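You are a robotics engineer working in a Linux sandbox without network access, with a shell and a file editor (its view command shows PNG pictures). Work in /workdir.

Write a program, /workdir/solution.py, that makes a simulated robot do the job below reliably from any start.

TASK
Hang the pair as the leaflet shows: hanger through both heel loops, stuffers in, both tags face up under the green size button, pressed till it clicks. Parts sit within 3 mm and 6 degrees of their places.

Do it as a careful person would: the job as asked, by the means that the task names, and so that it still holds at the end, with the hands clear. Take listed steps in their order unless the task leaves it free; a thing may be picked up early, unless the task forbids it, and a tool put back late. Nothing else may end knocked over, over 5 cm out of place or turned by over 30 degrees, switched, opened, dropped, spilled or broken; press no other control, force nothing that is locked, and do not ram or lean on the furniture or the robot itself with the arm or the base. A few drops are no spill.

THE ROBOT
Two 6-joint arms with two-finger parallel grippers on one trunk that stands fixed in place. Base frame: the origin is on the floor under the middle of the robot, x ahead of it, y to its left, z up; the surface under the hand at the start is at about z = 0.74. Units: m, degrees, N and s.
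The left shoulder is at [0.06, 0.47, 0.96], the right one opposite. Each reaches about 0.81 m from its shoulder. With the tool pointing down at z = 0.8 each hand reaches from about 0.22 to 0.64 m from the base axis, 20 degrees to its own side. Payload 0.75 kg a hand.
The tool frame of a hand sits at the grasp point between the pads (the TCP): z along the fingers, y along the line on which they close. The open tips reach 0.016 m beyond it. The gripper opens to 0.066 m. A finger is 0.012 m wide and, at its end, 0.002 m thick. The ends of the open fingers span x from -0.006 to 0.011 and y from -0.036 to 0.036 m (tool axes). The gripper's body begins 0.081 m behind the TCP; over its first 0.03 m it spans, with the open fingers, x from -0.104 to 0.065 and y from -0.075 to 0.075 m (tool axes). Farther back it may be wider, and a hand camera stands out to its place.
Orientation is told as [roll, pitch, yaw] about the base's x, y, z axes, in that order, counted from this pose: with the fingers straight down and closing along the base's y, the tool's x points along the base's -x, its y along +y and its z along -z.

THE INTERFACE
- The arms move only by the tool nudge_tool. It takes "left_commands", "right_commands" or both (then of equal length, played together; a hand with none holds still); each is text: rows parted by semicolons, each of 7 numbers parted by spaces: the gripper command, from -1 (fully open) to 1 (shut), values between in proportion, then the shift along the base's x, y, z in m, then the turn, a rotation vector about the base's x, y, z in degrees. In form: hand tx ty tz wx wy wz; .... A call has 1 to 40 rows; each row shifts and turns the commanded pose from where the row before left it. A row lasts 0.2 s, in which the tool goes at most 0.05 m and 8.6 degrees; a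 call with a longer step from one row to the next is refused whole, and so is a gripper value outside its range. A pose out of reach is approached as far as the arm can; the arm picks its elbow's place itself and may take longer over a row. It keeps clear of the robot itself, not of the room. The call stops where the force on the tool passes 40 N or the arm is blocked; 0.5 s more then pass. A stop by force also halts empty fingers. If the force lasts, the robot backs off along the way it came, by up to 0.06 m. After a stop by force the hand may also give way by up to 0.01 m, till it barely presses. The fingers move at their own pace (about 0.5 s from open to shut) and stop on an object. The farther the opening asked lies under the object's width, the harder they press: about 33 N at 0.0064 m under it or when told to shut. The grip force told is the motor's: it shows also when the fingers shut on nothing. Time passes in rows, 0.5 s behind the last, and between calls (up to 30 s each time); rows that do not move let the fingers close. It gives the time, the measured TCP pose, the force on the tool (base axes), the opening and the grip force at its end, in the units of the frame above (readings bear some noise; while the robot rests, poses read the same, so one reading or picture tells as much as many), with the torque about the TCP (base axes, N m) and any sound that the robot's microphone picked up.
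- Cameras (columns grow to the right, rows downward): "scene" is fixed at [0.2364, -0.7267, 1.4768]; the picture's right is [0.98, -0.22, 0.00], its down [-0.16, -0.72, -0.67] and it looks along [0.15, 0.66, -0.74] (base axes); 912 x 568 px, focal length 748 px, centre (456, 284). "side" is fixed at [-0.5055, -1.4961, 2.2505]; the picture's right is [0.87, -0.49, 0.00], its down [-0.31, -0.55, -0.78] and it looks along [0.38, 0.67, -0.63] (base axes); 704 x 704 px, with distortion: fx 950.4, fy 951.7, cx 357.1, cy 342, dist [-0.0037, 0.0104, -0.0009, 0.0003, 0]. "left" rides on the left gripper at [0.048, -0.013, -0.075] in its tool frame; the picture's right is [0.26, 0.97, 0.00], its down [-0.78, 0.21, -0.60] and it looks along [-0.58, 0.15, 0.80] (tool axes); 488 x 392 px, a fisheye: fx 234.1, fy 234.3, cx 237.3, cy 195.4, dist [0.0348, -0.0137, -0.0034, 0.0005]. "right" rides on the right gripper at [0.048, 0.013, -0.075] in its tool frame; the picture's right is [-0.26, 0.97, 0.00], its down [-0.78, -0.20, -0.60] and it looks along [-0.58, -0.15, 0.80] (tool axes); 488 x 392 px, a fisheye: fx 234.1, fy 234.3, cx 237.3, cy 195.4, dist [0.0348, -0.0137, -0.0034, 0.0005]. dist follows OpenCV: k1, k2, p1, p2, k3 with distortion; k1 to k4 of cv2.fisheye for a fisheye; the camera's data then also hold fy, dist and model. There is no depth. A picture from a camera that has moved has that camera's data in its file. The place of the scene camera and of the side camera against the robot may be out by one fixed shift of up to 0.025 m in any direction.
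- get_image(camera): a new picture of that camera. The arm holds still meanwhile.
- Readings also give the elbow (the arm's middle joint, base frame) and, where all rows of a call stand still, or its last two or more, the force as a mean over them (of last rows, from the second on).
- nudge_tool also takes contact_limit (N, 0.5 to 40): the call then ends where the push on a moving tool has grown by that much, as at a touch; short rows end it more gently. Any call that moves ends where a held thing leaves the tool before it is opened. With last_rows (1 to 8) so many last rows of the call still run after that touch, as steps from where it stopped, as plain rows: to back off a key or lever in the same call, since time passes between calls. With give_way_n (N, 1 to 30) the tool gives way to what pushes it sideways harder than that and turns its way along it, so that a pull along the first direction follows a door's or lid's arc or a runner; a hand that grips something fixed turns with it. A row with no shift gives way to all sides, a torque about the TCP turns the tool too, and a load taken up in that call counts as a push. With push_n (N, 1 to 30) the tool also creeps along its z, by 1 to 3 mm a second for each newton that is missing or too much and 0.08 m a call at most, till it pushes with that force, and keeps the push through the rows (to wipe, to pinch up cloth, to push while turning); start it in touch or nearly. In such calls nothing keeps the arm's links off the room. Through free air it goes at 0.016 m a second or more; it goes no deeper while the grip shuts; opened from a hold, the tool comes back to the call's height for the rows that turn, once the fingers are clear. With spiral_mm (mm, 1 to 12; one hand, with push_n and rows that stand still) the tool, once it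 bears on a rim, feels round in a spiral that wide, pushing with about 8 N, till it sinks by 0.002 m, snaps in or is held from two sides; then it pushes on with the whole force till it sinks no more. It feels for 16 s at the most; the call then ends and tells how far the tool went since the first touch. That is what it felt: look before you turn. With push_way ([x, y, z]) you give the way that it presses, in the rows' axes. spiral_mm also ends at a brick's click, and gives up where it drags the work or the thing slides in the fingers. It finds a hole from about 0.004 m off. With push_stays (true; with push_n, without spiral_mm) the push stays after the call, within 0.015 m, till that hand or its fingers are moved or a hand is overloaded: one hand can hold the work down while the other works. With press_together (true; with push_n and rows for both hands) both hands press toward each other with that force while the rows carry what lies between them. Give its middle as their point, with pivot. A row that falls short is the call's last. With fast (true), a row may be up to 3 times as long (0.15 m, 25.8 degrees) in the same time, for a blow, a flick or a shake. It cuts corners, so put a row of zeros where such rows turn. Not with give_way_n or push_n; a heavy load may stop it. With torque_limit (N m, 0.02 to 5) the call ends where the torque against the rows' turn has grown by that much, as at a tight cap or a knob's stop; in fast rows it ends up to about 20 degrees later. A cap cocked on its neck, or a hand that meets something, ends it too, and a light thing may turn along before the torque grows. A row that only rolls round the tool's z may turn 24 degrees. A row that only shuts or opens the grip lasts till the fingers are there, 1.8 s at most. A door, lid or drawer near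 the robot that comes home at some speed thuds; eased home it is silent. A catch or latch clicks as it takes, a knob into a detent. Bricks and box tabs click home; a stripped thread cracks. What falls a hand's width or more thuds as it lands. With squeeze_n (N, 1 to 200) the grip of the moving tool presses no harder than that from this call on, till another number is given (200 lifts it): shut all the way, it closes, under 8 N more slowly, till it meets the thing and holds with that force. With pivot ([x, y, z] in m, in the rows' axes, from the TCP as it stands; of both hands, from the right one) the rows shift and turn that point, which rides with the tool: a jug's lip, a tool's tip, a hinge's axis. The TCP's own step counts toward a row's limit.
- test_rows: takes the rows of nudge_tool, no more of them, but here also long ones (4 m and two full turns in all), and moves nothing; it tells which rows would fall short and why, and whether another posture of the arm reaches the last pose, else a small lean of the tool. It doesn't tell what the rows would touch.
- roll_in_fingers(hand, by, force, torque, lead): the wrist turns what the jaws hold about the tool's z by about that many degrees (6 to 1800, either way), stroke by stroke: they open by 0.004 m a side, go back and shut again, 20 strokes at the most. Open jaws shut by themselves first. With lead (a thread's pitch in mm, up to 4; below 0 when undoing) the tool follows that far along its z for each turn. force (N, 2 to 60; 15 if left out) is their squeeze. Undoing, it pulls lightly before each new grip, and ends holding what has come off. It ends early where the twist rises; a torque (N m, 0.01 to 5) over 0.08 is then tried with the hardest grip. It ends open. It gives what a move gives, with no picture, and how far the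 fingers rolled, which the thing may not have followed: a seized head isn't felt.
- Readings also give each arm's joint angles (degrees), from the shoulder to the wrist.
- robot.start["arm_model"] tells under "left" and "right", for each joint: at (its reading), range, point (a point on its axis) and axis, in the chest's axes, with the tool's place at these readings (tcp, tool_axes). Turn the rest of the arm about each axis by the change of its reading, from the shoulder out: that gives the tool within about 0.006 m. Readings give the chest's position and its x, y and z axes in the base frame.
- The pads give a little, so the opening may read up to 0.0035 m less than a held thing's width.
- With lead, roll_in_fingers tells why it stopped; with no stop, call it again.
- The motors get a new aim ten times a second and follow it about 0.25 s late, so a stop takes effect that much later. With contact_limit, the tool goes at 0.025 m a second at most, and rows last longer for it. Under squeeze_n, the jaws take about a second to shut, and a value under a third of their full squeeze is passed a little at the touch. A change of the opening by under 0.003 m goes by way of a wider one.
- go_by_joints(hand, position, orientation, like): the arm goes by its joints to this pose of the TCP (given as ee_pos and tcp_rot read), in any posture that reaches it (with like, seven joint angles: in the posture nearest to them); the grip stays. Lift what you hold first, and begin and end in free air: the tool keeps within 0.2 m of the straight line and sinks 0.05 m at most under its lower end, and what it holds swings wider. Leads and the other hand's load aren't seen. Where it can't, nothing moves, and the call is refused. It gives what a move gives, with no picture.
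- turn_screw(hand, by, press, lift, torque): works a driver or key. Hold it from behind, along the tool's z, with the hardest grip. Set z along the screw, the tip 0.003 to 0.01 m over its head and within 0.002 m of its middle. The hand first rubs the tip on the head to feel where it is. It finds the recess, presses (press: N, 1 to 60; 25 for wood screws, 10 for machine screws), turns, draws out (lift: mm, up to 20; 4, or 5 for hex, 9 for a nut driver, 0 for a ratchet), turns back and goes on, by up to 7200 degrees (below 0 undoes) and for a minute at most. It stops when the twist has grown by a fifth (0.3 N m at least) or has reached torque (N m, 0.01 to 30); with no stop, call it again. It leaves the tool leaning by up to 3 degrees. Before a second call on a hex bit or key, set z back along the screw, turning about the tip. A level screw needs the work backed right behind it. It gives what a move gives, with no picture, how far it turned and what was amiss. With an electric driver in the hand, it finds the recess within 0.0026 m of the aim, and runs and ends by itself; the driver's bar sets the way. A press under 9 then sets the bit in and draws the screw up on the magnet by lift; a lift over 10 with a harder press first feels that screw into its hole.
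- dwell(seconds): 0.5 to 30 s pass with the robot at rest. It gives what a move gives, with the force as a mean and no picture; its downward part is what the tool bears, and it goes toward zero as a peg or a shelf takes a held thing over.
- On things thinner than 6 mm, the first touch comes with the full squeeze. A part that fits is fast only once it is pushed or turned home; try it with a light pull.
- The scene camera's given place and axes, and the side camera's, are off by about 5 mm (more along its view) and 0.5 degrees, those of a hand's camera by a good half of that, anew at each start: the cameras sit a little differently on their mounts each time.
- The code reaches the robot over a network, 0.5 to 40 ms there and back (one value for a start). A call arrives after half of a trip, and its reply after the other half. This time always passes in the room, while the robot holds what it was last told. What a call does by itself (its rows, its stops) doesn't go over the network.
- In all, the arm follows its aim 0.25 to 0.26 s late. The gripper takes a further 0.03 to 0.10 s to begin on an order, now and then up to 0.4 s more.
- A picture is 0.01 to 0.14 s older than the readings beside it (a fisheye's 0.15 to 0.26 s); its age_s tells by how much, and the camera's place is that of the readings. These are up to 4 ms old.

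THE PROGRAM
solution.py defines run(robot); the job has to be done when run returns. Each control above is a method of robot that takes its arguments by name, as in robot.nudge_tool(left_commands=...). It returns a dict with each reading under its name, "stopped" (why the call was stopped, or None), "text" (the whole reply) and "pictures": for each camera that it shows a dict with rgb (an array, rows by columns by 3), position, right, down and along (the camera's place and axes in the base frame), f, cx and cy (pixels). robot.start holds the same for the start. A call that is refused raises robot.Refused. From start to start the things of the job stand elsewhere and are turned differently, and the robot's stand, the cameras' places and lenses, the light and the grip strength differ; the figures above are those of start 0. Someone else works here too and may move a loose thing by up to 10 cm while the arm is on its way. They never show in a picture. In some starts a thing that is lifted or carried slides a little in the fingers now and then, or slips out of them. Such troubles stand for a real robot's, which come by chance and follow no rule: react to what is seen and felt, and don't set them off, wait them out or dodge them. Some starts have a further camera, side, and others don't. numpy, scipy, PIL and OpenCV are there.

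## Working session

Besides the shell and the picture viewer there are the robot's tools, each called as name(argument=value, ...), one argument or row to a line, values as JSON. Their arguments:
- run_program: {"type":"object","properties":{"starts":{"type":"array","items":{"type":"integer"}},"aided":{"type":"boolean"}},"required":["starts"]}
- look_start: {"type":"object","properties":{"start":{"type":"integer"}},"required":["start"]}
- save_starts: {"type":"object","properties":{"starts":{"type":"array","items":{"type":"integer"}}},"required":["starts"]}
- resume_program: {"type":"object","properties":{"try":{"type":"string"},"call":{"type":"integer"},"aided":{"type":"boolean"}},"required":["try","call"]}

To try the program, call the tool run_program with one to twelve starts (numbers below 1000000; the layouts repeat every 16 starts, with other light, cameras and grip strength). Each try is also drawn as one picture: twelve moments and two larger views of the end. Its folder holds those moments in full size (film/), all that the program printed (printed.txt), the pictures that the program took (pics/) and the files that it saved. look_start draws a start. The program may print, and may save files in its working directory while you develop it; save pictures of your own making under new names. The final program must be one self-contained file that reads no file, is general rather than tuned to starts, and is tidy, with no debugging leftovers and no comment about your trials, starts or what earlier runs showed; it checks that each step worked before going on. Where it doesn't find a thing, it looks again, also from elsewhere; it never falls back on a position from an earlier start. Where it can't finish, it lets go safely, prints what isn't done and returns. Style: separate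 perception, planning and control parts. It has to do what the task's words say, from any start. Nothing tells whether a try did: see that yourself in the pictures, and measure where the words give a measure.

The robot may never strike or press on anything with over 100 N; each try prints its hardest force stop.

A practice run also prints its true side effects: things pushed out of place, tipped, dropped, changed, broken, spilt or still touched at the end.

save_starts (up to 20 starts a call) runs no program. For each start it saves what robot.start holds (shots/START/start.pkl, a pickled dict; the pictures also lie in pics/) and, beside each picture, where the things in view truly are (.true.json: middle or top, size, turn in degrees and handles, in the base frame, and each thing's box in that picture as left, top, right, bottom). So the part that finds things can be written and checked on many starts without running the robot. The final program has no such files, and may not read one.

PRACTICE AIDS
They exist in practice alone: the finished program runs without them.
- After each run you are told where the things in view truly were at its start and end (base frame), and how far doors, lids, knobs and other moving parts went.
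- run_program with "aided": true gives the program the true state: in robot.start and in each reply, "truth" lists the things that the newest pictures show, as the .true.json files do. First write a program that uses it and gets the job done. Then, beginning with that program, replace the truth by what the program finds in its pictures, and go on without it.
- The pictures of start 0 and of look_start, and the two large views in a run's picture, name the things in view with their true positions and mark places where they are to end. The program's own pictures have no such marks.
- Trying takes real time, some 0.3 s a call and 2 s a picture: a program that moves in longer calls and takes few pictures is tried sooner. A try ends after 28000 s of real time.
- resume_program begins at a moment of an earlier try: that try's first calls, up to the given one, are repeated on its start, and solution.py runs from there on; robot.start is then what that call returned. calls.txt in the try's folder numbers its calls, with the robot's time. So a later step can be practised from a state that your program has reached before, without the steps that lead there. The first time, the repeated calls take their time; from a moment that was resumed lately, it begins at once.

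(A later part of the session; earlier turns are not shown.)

```bash
cd /workdir; wc -l src/*; cat src/80_job.py
```

```text
   135 src/00_head.py
    89 src/10_arm.py
   130 src/20_mesh.py
   186 src/25_parts.py
   335 src/30_camera.py
   197 src/40_belief.py
   118 src/45_detect.py
   276 src/50_eyes.py
   570 src/60_plan.py
   187 src/70_control.py
   395 src/80_job.py
  2618 total
# ======================================================================================
# Control: the job
# ======================================================================================

@dataclass
class Handling:
    """How a kind of part is handled; in newtons, millimetres and degrees."""
    squeeze: float
    spot: tuple             # the spot of the part whose place counts
    size: float             # turns count as they show this far from the spot
    drop: float = 0.0       # the height over its place at which it is let go
    slack: float = 1.0      # how much higher or lower will do
    tolerance: float = 1.0  # how exactly it is led in
    accuracy: float = 1.2   # how exactly it is held before it is let go
    limit: float = 2.4      # how exactly it has to lie then
    lean: float = 0.0       # how far it is tipped back on its way in, so that a toe does not drag


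HANDLING = {HANGER: Handling(25, (0, 0, 0), 30, slack=2),
            BUTTON: Handling(25, (0, 0, 0), 20),
            STUFFER: Handling(12, (0, 0, 15), 30, drop=3.4, slack=1.5, tolerance=1.5, accuracy=0.9),
            **dict.fromkeys(SHOES, Handling(25, (40, 0, 55), 50, drop=1, tolerance=1.5, accuracy=1.1, limit=1.8, lean=3)),
            **dict.fromkeys(TAGS, Handling(12, (0, 0, 0), 25, drop=0.5, slack=5))}


class Job:
    """Works through the leaflet, looking after every move."""

    MOST_TRIES, MOST_CORRECTIONS = 12, 3
    WIDER_LIMIT, ASKED_LIMIT, WIDEST_LIMIT = 2.5, 3, 7

    def __init__(self, robot):
        self.robot, self.scene = robot, Scene(robot.start)
        self.arms = {hand: Arm(robot, self.scene, hand) for hand in HANDS}
        self.fixed_cameras = [name for name in self.scene.cameras if name not in HANDS]
        self.steps = leaflet_steps()
        self.planner = Planner(self.scene, self.steps)
        self.grasp = self.origin = self.hand_origin = None

    # ---- looking ----

    def look(self, camera, *watched):
        picture = Picture(self.robot.get_image(camera=camera)["pictures"][camera])
        return self.scene.take_in(camera, picture, watched)

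    def audit(self, camera, *watched, trusted=False):
        """Takes a picture.  A loose thing that seems gone from its place, or a watched one that shows
        badly and is not trusted, is checked with the fixed cameras, and looked for anew unless they
        show it there."""
        sightings = self.look(camera, *watched)
        doubted = [thing for thing, sighting in sightings.items() if self.planner.is_loose(thing)
                   and (sighting.refuted or thing in watched and not (trusted or sighting.good or sighting.hidden))]
        others = [other for other in self.fixed_cameras if other != camera]
        for other in others:
            second = self.look(other) if doubted else {}
            doubted = [thing for thing in doubted if thing not in second or not second[thing].good]
        self.discover(doubted, others + [camera])
        return sightings

    def missing(self):
        return [thing for thing in self.scene.things if not thing.found and (thing.parent is None or thing.parent.found)]

    def discover(self, things, cameras):
        for thing in things:
            if self.scene.discover(thing, cameras) and thing.kind in SHOES:
                for camera in cameras:
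                    self.weigh_side(camera, thing)

    def weigh_side(self, camera, shoe):
        if not any(step.thing for step in self.steps if step.kind in SHOES):
            self.scene.weigh_side(camera, shoe)

    def survey(self):
        cameras = self.fixed_cameras + list(HANDS)
        for camera in cameras:
            self.scene.take_in(camera, Picture(self.robot.start["pictures"][camera]))
        self.discover(self.missing(), cameras)
        for camera in cameras:
            self.scene.map_table(camera)
        for arm in self.arms.values():
            arm.hold_still()
        self.look_round()
        for camera in self.fixed_cameras:
            self.scene.map_table(camera)

    def look_round(self):
        """Clears the fixed cameras' view and looks in their pictures for what is missing."""
        for arm in self.arms.values():
            self.park(arm)
        for camera in self.fixed_cameras:
            self.look(camera)
        self.discover(self.missing(), self.fixed_cameras)

    def search(self, thing):
        """Looks for a thing from ever more places, first where it was last seen."""
        last = thing.middle[:2]
        spots = [np.array([x, y]) for x in (0.3, 0.55) for y in (0.0, -0.3, 0.3, -0.55, 0.55)]
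        self.look_round()
        thing.may_have_toppled = True
        for spot in [last] + sorted(spots, key=lambda spot: np.linalg.norm(spot - last)):
            arm = self.arms["left" if spot[1] > 0 else "right"]
            pose = lookout_pose(arm.tool, spot)
            if not thing.found and pose is not None and spot[0] > DECK_EDGE:
                self.give_way_to(arm)
                arm.travel(pose)
                self.look(arm.hand)
                self.discover(self.missing(), [arm.hand])
        if not thing.found:
            raise Setback("the %s is nowhere to be seen" % thing.name)

    # ---- moving ----

    def is_parked(self, arm):
        return arm.distance_to(parking_pose(arm.tool)) < 0.04

    def park(self, arm):
        if not self.is_parked(arm):
            arm.travel(parking_pose(arm.tool))

    def give_way_to(self, arm):
        for other in self.arms.values():
            if other is not arm:
                self.park(other)

    def steer(self, arm, aim, tolerance, check, focus=ON_FINGERTIPS):
        """Moves and looks in turns until the tool is at the pose that aim() gives."""
        for patience in (1, 1.15, 1.3, 1.6, 2, 2.5):
            is_free = arm.reach(aim(), 0.8 * patience * tolerance, focus)
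            check()
            if arm.distance_to(aim(), focus) < patience * tolerance:
                return
            if not is_free:
                break
        raise Setback("the %s hand does not get to its place" % arm.hand)

    # ---- picking ----

    def pick(self, arm, thing, grasp):
        kind, planned = thing.kind, {other: other.pose for other in self.scene.things if other.found}
        seen = []

        def aim(height):
            return lambda: raised(thing.pose @ grasp.pose, height)

        def check():
            seen.append(self.audit(arm.hand, thing, trusted=any(seen))[thing].good)
            for other, pose in planned.items():
                distance, turn, tilt = Goal(None, pose).miss(other)
                if not other.found or distance > 0.02 or max(turn, tilt) > 15 * DEG:
                    raise Surprise("the %s has moved" % other.name)

        above = apply(thing.pose, kind.hull)[:, 2].max() - apply(thing.pose @ grasp.pose, FINGERTIP)[2]
        arm.grip = 1 - 2 * grasp.opening / FULL_GAP
        arm.travel(aim(above + 0.04)())
        thing.loosen(0.2 * thing.leeway() * (thing.parent is None))
        check()
        if not any(seen):
            arm.reach(aim(above + 0.02)(), 3 * MM)
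            check()
        if not any(seen):
            self.find_fallen(arm, thing, thing.jolted())
            raise Setback("the hand's camera does not make out the %s" % thing.name)
        if kind in SHOES:
            self.weigh_side(arm.hand, thing)
            if thing.kind is not kind:
                raise Surprise("this is the other shoe")
        self.steer(arm, aim(min(above, 0.022) + 8 * MM), 1.8 * MM, check)
        self.steer(arm, aim(0), 1.2 * MM, check)
        if grasp.on_surface:
            arm.push_down(6)
        arm.shut(HANDLING[kind].squeeze)
        arm.held_gap = arm.tool.gap
        if abs(arm.tool.gap - grasp.width + 1.5 * MM) > 2.6 * MM + 0.08 * grasp.width:
            arm.open_to(grasp.opening)
            raise Setback("the grip on the %s is amiss" % thing.name)
        self.grasp, self.origin, self.hand_origin = grasp, Goal(thing.parent, thing.local), arm.tool.pose
        thing.attach(arm.tool)
        thing.loosen(0.1 * thing.leeway())
        self.check_load(arm, thing)

    def check_load(self, arm, thing):
        """Measures how the part now sits in the fingers."""
        thing.loosen(0.003 * thing.leeway())
        if not arm.has_lost_its_load():
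            sighting = self.look(arm.hand, thing)[thing]
            if sighting.good:
                return
            arm.shut(HANDLING[thing.kind].squeeze)
        if arm.has_lost_its_load() or not self.scene.refind_load(arm.tool, sighting.fit.merit) and sighting.refuted:
            raise Slip("the %s has slipped" % thing.name)

    # ---- placing ----

    def aim_on_the_way(self, thing, goal, shift):
        """Where the tool must be for a held part to be at a shift of a goal's approach."""
        return goal.off(shift) @ frame((0, 0, 0), rot_y(-HANDLING[thing.kind].lean * DEG)) @ inverse(thing.local)

    def bring(self, arm, thing, goal, check):
        """Leads a held part in by its approach and down to its place."""
        handling = HANDLING[thing.kind]
        focus = Focus(apply(thing.local, np.array(handling.spot) * MM), handling.size * MM)
        tolerance, accuracy = np.array((handling.tolerance, handling.accuracy) if goal.base else (2, 2)) * MM
        leg = goal.leg_of(thing)
        if leg is None:
            arm.rise(0.025)
            check()
            arm.travel(self.aim_on_the_way(thing, goal, goal.approach[0]))
            check()
            slide, turn, tilt = Goal(arm.tool, inverse(self.grasp.pose)).miss(thing)
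            if (slide > 4 * MM or max(turn, tilt) > 5 * DEG) and np.isinf(self.planner.placing_cost(thing, goal.track())).any():
                raise Slip("the %s sits too crooked in the fingers" % thing.name)
        for shift in goal.approach[leg or 1:]:
            self.steer(arm, lambda: self.aim_on_the_way(thing, goal, shift), tolerance, check, focus)
        arm.reach(goal.off(handling.drop * MM * UP) @ inverse(thing.local), 0.7 * accuracy, focus, tries=4, learn=False)
        check()

    def back_out(self, arm, thing, goal):
        """Leads a part that is on its way in back along that way."""
        for shift in goal.approach[goal.leg_of(thing) or 0:0:-1]:
            arm.reach(shifted(arm.tool.pose, (goal.off(shift) - thing.pose)[:3, 3]), 2 * MM, tries=3)

    def put(self, arm, thing, goal):
        """Brings a part to its place, anew until it sits well."""
        handling, hanger = HANDLING[thing.kind], self.scene.one(HANGER)
        presses = thing.kind is BUTTON and goal.base

        def check():
            if goal.base and thing is not hanger:
                self.scene.jostle(hanger if thing.kind in SHOES else goal.base)
            self.check_load(arm, thing)

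        for allowed in ((handling.accuracy if goal.base else 3) + np.array([0, 0.2, 0.5, 0.8, 1.2])) * MM:
            try:
                self.bring(arm, thing, goal, check)
                offset = goal.offset(thing) - handling.drop * MM * UP
                if presses:
                    self.press(arm, thing, offset)
                elif np.linalg.norm(offset[:2]) < allowed and abs(offset[2]) < allowed + handling.slack * MM:
                    return
            except Slip:
                raise
            except Setback:
                arm.shut(handling.squeeze)
                check()
            if presses and self.scene.latched:
                return self.square_up(arm, hanger)
        raise Setback("the %s does not go home" % thing.name)

    def press(self, arm, thing, offset):
        """Presses the button, if it sits on the stud, ever harder until it has clicked."""
        for force in range(8, 33, 6) if offset[2] < 10 * MM or self.scene.latched else ():
            arm.push_down(force)
            if self.scene.latched:
                break
        arm.push_down(0)
        self.check_load(arm, thing)

    def square_up(self, arm, hanger):
        """Turns the hanger, by the button on its stud, to the middle of its play on the pins."""
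        for _ in range(6):
            self.scene.jostle(hanger)
            self.look(arm.hand, hanger)
            turn = yaw_of(inverse(self.scene.one(JIG).pose) @ hanger.pose)
            if abs(turn) < DEG:
                break
            arm.reach(hanger.pose @ flat(0, 0, 0, -turn) @ inverse(hanger.pose) @ arm.tool.pose, 0, tries=1, learn=False)

    def let_go(self, arm, thing, goal, opening):
        arm.open_to(opening)
        thing.settle(goal.base, goal.local)
        arm.rise(apply(thing.pose, thing.kind.hull)[:, 2].max() - apply(arm.tool.pose, FINGERTIP)[2] + 0.02)
        sighting = self.look(arm.hand, thing)[thing]
        if not sighting.good and not sighting.hidden:
            self.find_fallen(arm, thing, thing.jolted())

    def carry_out(self, carry, step):
        arm, thing, goal = self.arms[carry.tool.hand], carry.thing, carry.goal
        self.give_way_to(arm)
        self.pick(arm, thing, carry.grasp)
        step.thing = None
        if thing.kind is BUTTON:
            self.scene.latched = False
        self.put(arm, thing, goal)
        self.let_go(arm, thing, goal, carry.grasp.opening)

    # ---- setbacks ----

    def find_fallen(self, arm, thing, leads):
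        """Looks for a part that has not stayed where it was, first at these leads."""
        self.scene.lose(thing)
        thing.leads, thing.may_have_toppled = leads, True
        cameras = [arm.hand] + self.fixed_cameras
        for camera in cameras:
            self.look(camera)
        self.discover([thing], cameras)

    def give_up_load(self, arm, thing, places):
        """Opens a hand that holds its part badly or not at all, and looks where that has gone."""
        leads = [(place.base, place.local) for place in places if np.linalg.norm(place.offset(thing)[:2]) < 0.04]
        leads += [(None, pose) for pose in self.planner.landings(thing)]
        if not arm.has_lost_its_load():
            arm.open_to(min(FULL_GAP, arm.tool.gap + 0.012))
        self.scene.lose(thing)
        arm.rise(0.05)
        arm.open_to(0.05)
        self.find_fallen(arm, thing, leads)

    def unload(self, arm, thing, step):
        """Sets down what a hand still holds: where it is, if that is its place or where it came
        from; else on a free place; else with the hand back where it took hold."""
        arm.shut(HANDLING[thing.kind].squeeze)
        places = [step.goal(self.scene)] * (thing.kind is step.kind) + [self.origin]
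        if arm.has_lost_its_load():
            return self.give_up_load(arm, thing, places)
        fast = thing.kind is BUTTON and self.scene.latched
        goal = next((place for place in places if fast or place.miss(thing)[0] < 5 * MM), None)
        if goal is None:
            self.back_out(arm, thing, places[0])
            goal = self.planner.resting_place(thing)
            if goal is None:
                arm.rise(0.025)
                arm.travel(raised(self.hand_origin, 0.04))
                arm.reach(raised(self.hand_origin, 3 * MM), 2 * MM, tries=2, learn=False)
                return self.give_up_load(arm, thing, places)
            self.bring(arm, thing, goal, lambda: self.look(arm.hand, thing))
        self.let_go(arm, thing, goal, min(FULL_GAP, arm.tool.gap + 0.012))

    def recover(self, step):
        """Gets the hands empty and clear."""
        for arm in self.arms.values():
            for _ in range(4):
                try:
                    load = self.scene.load_of(arm.tool)
                    if load:
                        self.unload(arm, load, step)
                    if not self.is_parked(arm):
                        arm.rise(0.04)
                    break
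                except Setback:
                    arm.hold_still()

    # ---- the steps ----

    def is_done(self, step):
        """The limit widens once a step has been corrected or later ones are under way."""
        if step.corrections == self.MOST_CORRECTIONS:
            return step.is_within(self.scene, self.WIDEST_LIMIT)
        if step.corrections or any(later.tries for later in self.steps[self.steps.index(step) + 1:]):
            return step.is_within(self.scene, self.WIDER_LIMIT)
        return step.is_within(self.scene, HANDLING[step.kind].limit)

    def advance(self, step):
        """Makes one carry toward a step."""
        self.audit("scene")
        for thing in [self.scene.one(JIG)] + self.planner.candidates(step):
            if not thing.found:
                self.search(thing)
        self.planner.take_stock()
        if self.is_done(step):
            return
        carry = self.planner.next_carry(step)
        if carry is None:
            raise Setback("no hand can bring the %s" % step.kind.name)
        try:
            self.carry_out(carry, step)
        except Setback as setback:
            self.planner.failures += [] if isinstance(setback, Surprise) else [carry]
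            raise

    def work(self):
        """Always turns to the first step that is not done, until none is left or one will not go."""
        while True:
            self.planner.take_stock()
            step = next((step for step in self.steps if not self.is_done(step)), None)
            if step is None or step.tries == self.MOST_TRIES:
                return
            is_correction = step.is_within(self.scene, self.WIDEST_LIMIT)
            try:
                self.advance(step)
            except Setback:
                self.recover(step)
            step.tries, step.corrections = step.tries + 1, step.corrections + is_correction

    def do(self):
        for stage in (self.survey, self.work, self.look_round):
            try:
                stage()
            except Setback:
                self.recover(self.steps[0])
        undone = [step.kind.name for step in self.steps if not step.is_within(self.scene, self.ASKED_LIMIT)]
        print("Not done: " + ", ".join(undone) if undone else "The pair is hung.")


def run(robot):
    Job(robot).do()
```

```bash
cd /workdir; cat src/50_eyes.py src/45_detect.py
```

```text
# ======================================================================================
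# Perception: keeping the estimate up to date
# ======================================================================================

TABLE = flat(0, 0, TABLE_Z)


@dataclass
class Sighting:
    """A fit, with how it bears on the belief and the noise that comes on top of it."""
    fit: EdgeFit
    rows: np.ndarray
    noise: np.ndarray
    faintness: float = 0.0

    @property
    def good(self):
        return self.fit.merit + self.faintness > GOOD_MATCH and self.fit.surprise < 30

    @property
    def hidden(self):
        return self.fit.count < EdgeFit.FEWEST

    @property
    def refuted(self):
        """Whether much of the thing should show, and does not."""
        return not self.hidden and self.fit.score + self.faintness + 1.2 / math.sqrt(self.fit.count + 1) < 0.33


class Scene:
    """All that is known of the robot and the things."""

    def __init__(self, start):
        self.belief = Belief()
        self.tools = {hand: Tool(self.belief, hand, start) for hand in HANDS}
        self.cameras = {hand: tool.camera for hand, tool in self.tools.items()}
        for name, data in start["pictures"].items():
            if name not in HANDS:
                self.cameras[name] = Frame(self.belief, Picture(data).told_pose, sigmas(14, 0.6))
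        kinds = [JIG, REST, LEFT_SHOE, RIGHT_SHOE, HANGER, KRAFT_TAG, BARCODE_TAG, STUFFER, STUFFER, BUTTON]
        self.things = [Thing(self.belief, kind) for kind in kinds + OTHER_BUTTONS]
        for kind, pose in ON_REST.items():
            self.one(kind).reset(pose, sigmas((1.5, 1.5, 0.3), (0.3, 0.3, 2)), self.one(REST))
        self.table = TableMap()
        self.pictures = {}
        self.latched = False

    def listen(self, text):
        """Notes from a reply's sounds whether the button has clicked on, or has come off again."""
        for sound in re.findall(r"snap|click|pop", " ".join(re.findall(r"heard.*", text))):
            self.latched = sound != "pop"

    def one(self, kind):
        return self.all(kind)[0]

    def all(self, kind):
        return [thing for thing in self.things if thing.kind is kind]

    def robot_bodies(self, camera):
        """The robot's own parts that may hide something from a camera, in the room's frame."""
        bodies = [(DECK, np.eye(4))]
        for hand, tool in self.tools.items():
            bodies += [(mesh, tool.pose @ pose) for mesh, pose in tool.fingers(FINGER_MASKS)]
            if hand != camera:
                elbow, wrist, axes, _ = tool.linkage.chain(tool.joints.readings + tool.joints.offsets)
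                limbs = [tube(np.array(ends) / MM, 50, "unknown", axes[1])
                         for ends in ((tool.linkage.shoulder - 0.12 * UP, tool.linkage.shoulder),
                                      (tool.linkage.shoulder, elbow), (elbow, wrist))]
                bodies += [(HAND, tool.pose), (Mesh(limbs), np.eye(4))]
        return bodies

    def view(self, camera, without=()):
        """What a camera should see around some things.  Behind a held one there may be anything."""
        pose = self.cameras[camera].pose
        bodies = [(thing.kind.mesh, thing.pose) for thing in self.things if thing.found and thing not in without]
        view = View(self.pictures[camera], inverse(pose) @ TABLE,
                    [(mesh, inverse(pose) @ place) for mesh, place in bodies + self.robot_bodies(camera)])
        if any(thing.held for thing in without):
            view.is_plain = lambda points: self.table.plain[SEARCH_GRID.index(apply(pose, points))]
        return view

    def match(self, camera, view, item, mesh, roughness, leeway=0.0):
        """Fits a frame's mesh to a picture, starting from the estimate."""
        eye = self.cameras[camera]
        rows, guess = item.rows_from(eye), inverse(eye.pose) @ item.pose
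        reach = np.linalg.norm(apply(guess, mesh.centre))
        noise = spread_about(frame(mesh.centre), np.repeat([0.5 * roughness + 0.001 * reach,
                                                            roughness / mesh.radius + 0.25 * DEG], 3))
        fit = best_fit(view, mesh, guess, self.belief.spread(rows) + noise + leeway, roughness)
        on_table = np.mean(np.r_[np.any(fit.outline.pairs == MATERIAL["table"], axis=1), 0])
        return Sighting(fit, rows, noise, item.kind.faintness * on_table if isinstance(item, Thing) else 0.0)

    def accept(self, sighting):
        if sighting.good:
            self.belief.observe(sighting.rows, sighting.fit.information, sighting.fit.pull, sighting.noise)
        return sighting

    def sight(self, camera, thing, may_have_moved=False):
        """Corrects the estimate by what a camera's last picture shows of a thing."""
        view, kind = self.view(camera, [thing]), thing.kind
        steady = self.match(camera, view, thing, kind.mesh, kind.roughness)
        if may_have_moved and not steady.hidden or steady.refuted and thing.kind is not JIG:
            moved = self.match(camera, view, thing, kind.mesh, kind.roughness, thing.leeway())
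            gain = moved.fit.merit - steady.fit.merit
            needed = -0.01 if steady.fit.surprise > 16 else 0.04 + 0.5 * max(0, steady.fit.merit - SURE_MATCH)
            if moved.good and gain > needed:
                thing.loosen(thing.leeway())
                return self.accept(moved)
        return self.accept(steady)

    def sight_fingers(self, hand):
        """Finds where the camera sits on its hand from the outline of the open fingers."""
        tool = self.tools[hand]
        mesh = Mesh([mesh.placed(pose) for mesh, pose in tool.fingers(FINGERS)])
        backdrop = frame((0, 0, 0.3), rot_x(math.pi) @ rot_y(0.3))
        view = View(self.pictures[hand], backdrop, [])
        sighting = self.match(hand, view, tool, mesh, 0.15 * MM)
        if sighting.fit.merit > (GOOD_MATCH if tool.finger_fits else SURE_MATCH - 0.015 * tool.finger_looks):
            tool.finger_fits += self.accept(sighting).good
        tool.finger_looks += 1

    def take_in(self, camera, picture, watched=()):
        """Corrects the estimate by a new picture.  Returns the sighting of each thing tried;
        the watched things are those that may have moved."""
        self.pictures[camera] = picture
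        if camera in HANDS:
            tool = self.tools[camera]
            if tool.finger_fits < 5 and not self.load_of(tool) and tool.gap > 0.015:
                self.sight_fingers(camera)
        into = inverse(self.cameras[camera].pose)

        def size(thing):
            """How large the thing looks; zero if it is out of the picture."""
            middle = apply(into, thing.middle)
            angle = thing.kind.mesh.radius / np.linalg.norm(middle)
            return angle * (middle[2] > 0 and picture.shows(picture.project(middle[None]), -angle * picture.focal[0])[0])

        least = 0.06 if camera in HANDS else 0.0
        things = [thing for thing in self.things if thing.found and (thing in watched or size(thing) > least)]
        things.sort(key=lambda thing: (not thing.held, thing in watched, -size(thing)))
        return {thing: self.sight(camera, thing, thing in watched) for thing in things}

    def weigh_side(self, camera, shoe):
        """Adds what a picture tells of whether a shoe is the left one, and names both shoes anew."""
        view = self.view(camera, [shoe])
        left, right = (self.match(camera, view, shoe, kind.mesh, kind.roughness, 0.1 * shoe.leeway()).fit
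                       for kind in SHOES)
        if max(left.merit, right.merit) > GOOD_MATCH:
            shoe.leftness += (left.score - right.score) * min(left.count, right.count)
        shoes = sorted(self.all(LEFT_SHOE) + self.all(RIGHT_SHOE), key=lambda thing: -thing.leftness)
        for thing, kind in zip(shoes, SHOES):
            thing.kind = kind

    def load_of(self, tool):
        return next((thing for thing in self.things if thing.parent is tool), None)

    def riders(self, thing):
        """The things that lie on this one, directly or on each other."""
        direct = [other for other in self.things if other.parent is thing]
        return direct + [rider for other in direct for rider in self.riders(other)]

    def lose(self, thing):
        """The thing's pose is no longer known; what was held is taken to lie under the hand."""
        if thing.held:
            thing.reset(flat(*thing.pose[:2, 3], TABLE_Z, yaw_of(thing.pose)), np.zeros(6))
        for lost in [thing] + self.riders(thing):
            lost.found = False

    def jostle(self, thing):
        """A thing may have been nudged, the hanger within its play, and what lies on it with it or not."""
        sigma = sigmas((0.15, 0.15, 0.02), (0.02, 0.02, 1)) if thing.kind is HANGER else sigmas((0.45, 0.3, 0.02), (0.02, 0.02, 0.3))
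        riders = [other for other in self.things if other.parent is thing]
        for rider in riders:
            rider.attach(thing.parent)
        for part in [thing] + riders:
            part.loosen(np.diag(sigma ** 2))
        for rider in riders:
            rider.attach(thing)

    def refind_load(self, tool, to_beat):
        """Looks for a held thing that has swung about the line between the fingertips."""
        thing = self.load_of(tool)
        view, pivot, local = self.view(tool.hand, [thing]), frame(FINGERTIP), thing.local
        trials = []
        for angle in np.arange(-60, 61, 10) * DEG:
            thing.local = pivot @ frame((0, 0, 0), rot_y(angle)) @ inverse(pivot) @ local
            fit = self.match(tool.hand, view, thing, thing.kind.mesh, thing.kind.roughness, 3 * thing.leeway()).fit
            trials.append((fit.merit, tool.camera.local @ fit.pose))
        merit, best = max(trials, key=lambda trial: trial[0])
        found = merit > max(GOOD_MATCH, to_beat + 0.12)
        thing.local = best if found else local
        thing.loosen(found * thing.leeway())
        return found and self.sight(tool.hand, thing).good

    def follow_leads(self, thing, cameras):
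        """Tries the likely poses of a lost thing in the last pictures of these cameras."""
        last, trials = (thing.local, np.zeros(6), thing.parent), []
        for (parent, local), name in itertools.product(thing.leads, cameras):
            thing.reset(local, np.zeros(6), parent)
            leeway = thing.level_spread(sigmas((6, 6, 3), (6, 6, 10)))
            fit = self.match(name, self.view(name), thing, thing.kind.mesh, thing.kind.roughness, leeway).fit
            trials.append((fit.merit - 0.6 / math.sqrt(fit.count + 1) - 0.003 * fit.surprise, name, parent, local, leeway))
        merit, name, parent, local, leeway = max(trials, key=lambda trial: trial[0])
        if merit < GOOD_MATCH + 0.05:
            thing.reset(*last)
            return False
        thing.reset(local, np.zeros(6), parent)
        thing.loosen(leeway)
        self.confirm(thing, name, cameras)
        return True

    def confirm(self, thing, first, cameras):
        """A thing has been found by one camera; all of them refine its pose."""
        parts = [thing] + self.riders(thing)
        for part in parts:
            part.found, part.leads = True, []
        for name, part in itertools.product([first] + [name for name in cameras if name != first], parts):
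            self.sight(name, part)

    def finds(self, thing, mesh, cameras):
        """Yields places on the table where a thing may be, as (merit, camera, pose, stance)."""
        kind = thing.kind
        for name in cameras:
            picture, camera, view = self.pictures[name], self.cameras[name].pose, self.view(name)
            alone = View(picture, view.ground, [])
            for spot in colour_spots(picture, camera, label_materials(view, camera), kind, 3):
                finds = []
                for stance, period in kind.stances()[:None if thing.may_have_toppled else 1]:
                    fit = fit_at_spot(view, camera, mesh, kind.roughness, stance, period, spot)
                    if fit.count > 0.4 * len(alone.outline(mesh, fit.pose)) and self.has_room(mesh, camera @ fit.pose):
                        finds.append((fit.merit - 0.05 * (stance[2, 3] > 0), name, camera @ fit.pose, stance))
                yield from sorted(finds, key=lambda find: -find[0])[:1]

    def discover(self, thing, cameras):
        """Looks for a thing at its leads and all over the table, in the last pictures of these cameras."""
        self.lose(thing)
        if thing.leads and self.follow_leads(thing, cameras):
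            return True
        mesh = Mesh([part.kind.mesh.placed(inverse(thing.pose) @ part.pose) for part in [thing] + self.riders(thing)])
        best = (GOOD_MATCH, None, None, None)
        for find in self.finds(thing, mesh, cameras):
            best = max(best, find, key=lambda one: one[0])
            if best[0] > SURE_MATCH:
                break
        _, name, pose, stance = best
        if name is None:
            return False
        thing.reset(inverse(self.cameras[name].pose) @ pose, sigmas(3, 3), self.cameras[name])
        thing.attach(None)
        self.set_on_table(thing, stance)
        self.confirm(thing, name, cameras)
        return True

    def has_room(self, mesh, pose):
        """Whether no other thing stands in the middle of this place."""
        middle = apply(pose, mesh.centre)
        for other in self.things:
            corners = other.kind.mesh.vertices[:, :2]
            inside = apply(inverse(other.pose), middle)[:2]
            if other.found and not other.held and np.all((inside > corners.min(0)) & (inside < corners.max(0))):
                return False
        return True

    def set_on_table(self, thing, stance):
        """Takes in that the thing lies on the table in this stance."""
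        twist = twist_between(thing.pose, settled(thing.pose, TABLE @ stance))
        information = np.diag([0, 0, 1, 1, 1, 0] / sigmas(0.2, 0.15) ** 2)
        thing.loosen(np.diag(sigmas(1, 0.5) ** 2))
        rows = np.kron(np.eye(2), thing.pose[:3, :3]) @ thing.rows()
        self.belief.observe(rows, information, information @ twist, np.zeros((6, 6)))

    def map_table(self, camera):
        picture, pose = self.pictures[camera], self.cameras[camera].pose
        self.table.add(picture, pose, label_materials(self.view(camera), pose))


# ======================================================================================
# Perception: finding things by their colours
# ======================================================================================

class Grid:
    """Square cells over the part of the table that the arms reach."""

    LOW, HIGH = np.array([0.1, -0.8]), np.array([0.9, 0.8])

    def __init__(self, cell):
        self.cell = cell
        self.shape = tuple(np.round((self.HIGH - self.LOW) / cell).astype(int))

    def centres(self, z):
        return level(self.LOW + (np.argwhere(np.ones(self.shape)) + 0.5) * self.cell, z)

    def index(self, points):
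        cells = np.clip(((points[..., :2] - self.LOW) / self.cell).astype(int), 0, np.array(self.shape) - 1)
        return cells[..., 0], cells[..., 1]


SEARCH_GRID = Grid(4 * MM)


def label_materials(view, camera):
    """The likeliest material of each pixel, with the colours taken relative to the table's;
    'unknown' where a body of the view covers it."""
    picture = view.picture
    rows, columns = np.mgrid[1:picture.height:3, 1:picture.width:3]
    pixels = np.c_[columns.ravel(), rows.ravel()]
    rays = picture.rays(pixels)
    depth, material = cast(rays, view.bodies, view.ground)
    covered = (material != MATERIAL["table"]) | ~picture.shows(pixels, 0)
    hits = apply(camera, rays * depth[:, None])
    ahead = ~covered & (np.abs(hits[:, 0] - 0.5) < 0.3) & (np.abs(hits[:, 1]) < 0.6)
    table = PALETTE_FEATURES[MATERIAL["table"]]
    sample = np.vstack([picture.features[rows, columns].reshape(-1, 3)[ahead], table])
    greenest = sample[sample[:, 1] <= np.percentile(sample[:, 1], 35)]
    shade = np.float32([0.55, 1, 1])
    features = (picture.features - np.median(greenest, axis=0) + table).reshape(-1, 3) * shade
    palette = PALETTE_FEATURES[:MATERIAL["unknown"]] * shade
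    closeness = features @ palette.T - 0.5 * np.sum(palette ** 2, axis=1)
    labels = np.uint8(np.argmax(closeness, axis=1).reshape(picture.height, picture.width))
    covered = cv2.resize(np.float32(covered.reshape(rows.shape)), labels.shape[::-1])
    labels[covered > 0] = MATERIAL["unknown"]
    return labels


def seen_from_above(picture, camera, labels, z):
    """The labels of a picture laid on the level plane at that height."""
    points = apply(inverse(camera), SEARCH_GRID.centres(z))
    pixels = picture.project(points)
    shown = picture.shows(pixels) & (points[:, 2] > 0.03)
    laid = np.full(len(points), MATERIAL["unknown"], np.uint8)
    laid[shown] = labels[tuple(np.int32(pixels[shown, ::-1] + 0.5).T)]
    return laid.reshape(SEARCH_GRID.shape)


def colour_spots(picture, camera, labels, kind, most):
    """Places on the table where a patch of the kind's colours and size stands out."""
    size = np.ptp(kind.mesh.vertices, axis=0)
    z = TABLE_Z + 0.6 * size[2]
    laid = seen_from_above(picture, camera, labels, z)
    mask = np.float32(np.isin(laid, [MATERIAL[colour] for colour in kind.colours]))
    blur = 0.4 * math.sqrt(size[0] * size[1]) / SEARCH_GRID.cell
    response = cv2.GaussianBlur(mask, (0, 0), blur) - cv2.GaussianBlur(mask, (0, 0), 2.5 * blur)
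    peaks = (response == cv2.dilate(response, np.ones((int(3 * blur) | 1,) * 2))) & (response > 0.08)
    spots = SEARCH_GRID.centres(TABLE_Z)[peaks.ravel()]
    spots = spots[np.argsort(-response[peaks])]
    return spots[(spots[:, 0] > DECK_EDGE - 0.02) & (spots[:, 0] < 0.8)][:most]


def fit_at_spot(view, camera, mesh, roughness, stance, period, spot):
    """The best fit of a mesh that lies in a stance near a spot, turned any way."""
    turns = math.ceil(period * mesh.radius / max(min(0.025, 0.6 * mesh.radius), 0.2 * mesh.radius))
    sigma = sigmas((5 + 0.15 * mesh.radius / MM,) * 2 + (1,), (0.5, 0.5, 0.5 * period / turns / DEG))
    spread = spread_about(frame(mesh.centre, stance[:3, :3].T), sigma) + 1e-12 * np.eye(6)
    centred = flat(*-apply(stance, mesh.centre)[:2]) @ stance
    fits = [EdgeFit(view, mesh, inverse(camera) @ flat(*spot, yaw) @ centred, spread, roughness).search()
            for yaw in np.arange(turns) * period / turns]
    fits.sort(key=lambda fit: -fit.score)
    return max((fit.refine() for fit in fits[:4]), key=lambda fit: fit.merit)


class TableMap:
    """Which cells of the table have been seen bare, and which always behind something strange."""

    TALLEST = 0.3

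    def __init__(self):
        self.bare = np.zeros(SEARCH_GRID.shape, bool)
        self.strange = np.zeros(SEARCH_GRID.shape, bool)
        self.plain = np.ones(SEARCH_GRID.shape, bool)

    def add(self, picture, camera, labels):
        laid = seen_from_above(picture, camera, labels, TABLE_Z)
        bare = np.isin(laid, [MATERIAL[name] for name in ("table", "green", "lit green")])
        self.bare |= cv2.erode(np.uint8(bare), np.ones((3, 3))) > 0
        self.strange |= ~bare & (laid != MATERIAL["unknown"])
        self.plain = (cv2.dilate(np.uint8(self.support()), np.ones((11, 11))) > 0) & (self.heights() == TABLE_Z)

    def support(self):
        """The cells that belong to the table's top."""
        if not self.bare.any():
            return self.bare
        _, patches, stats, _ = cv2.connectedComponentsWithStats(np.uint8(self.bare))
        cells = np.argwhere(patches == 1 + np.argmax(stats[1:, cv2.CC_STAT_AREA]))
        return cv2.fillConvexPoly(np.zeros(self.bare.shape, np.uint8), cv2.convexHull(cells[:, ::-1]), 1) > 0

    def heights(self):
        """A cautious height for whatever else stands on the table or behind it."""
        beyond_edge = np.maximum.accumulate(self.support(), axis=0)
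        blocked = cv2.morphologyEx(np.uint8(self.strange & ~self.bare & beyond_edge), cv2.MORPH_OPEN, np.ones((5, 5)))
        _, patches, stats, _ = cv2.connectedComponentsWithStats(blocked)
        tall = np.minimum(self.TALLEST, 2 * SEARCH_GRID.cell * np.sqrt(stats[:, cv2.CC_STAT_AREA]))
        return TABLE_Z + np.where(patches > 0, tall[patches], 0)
```

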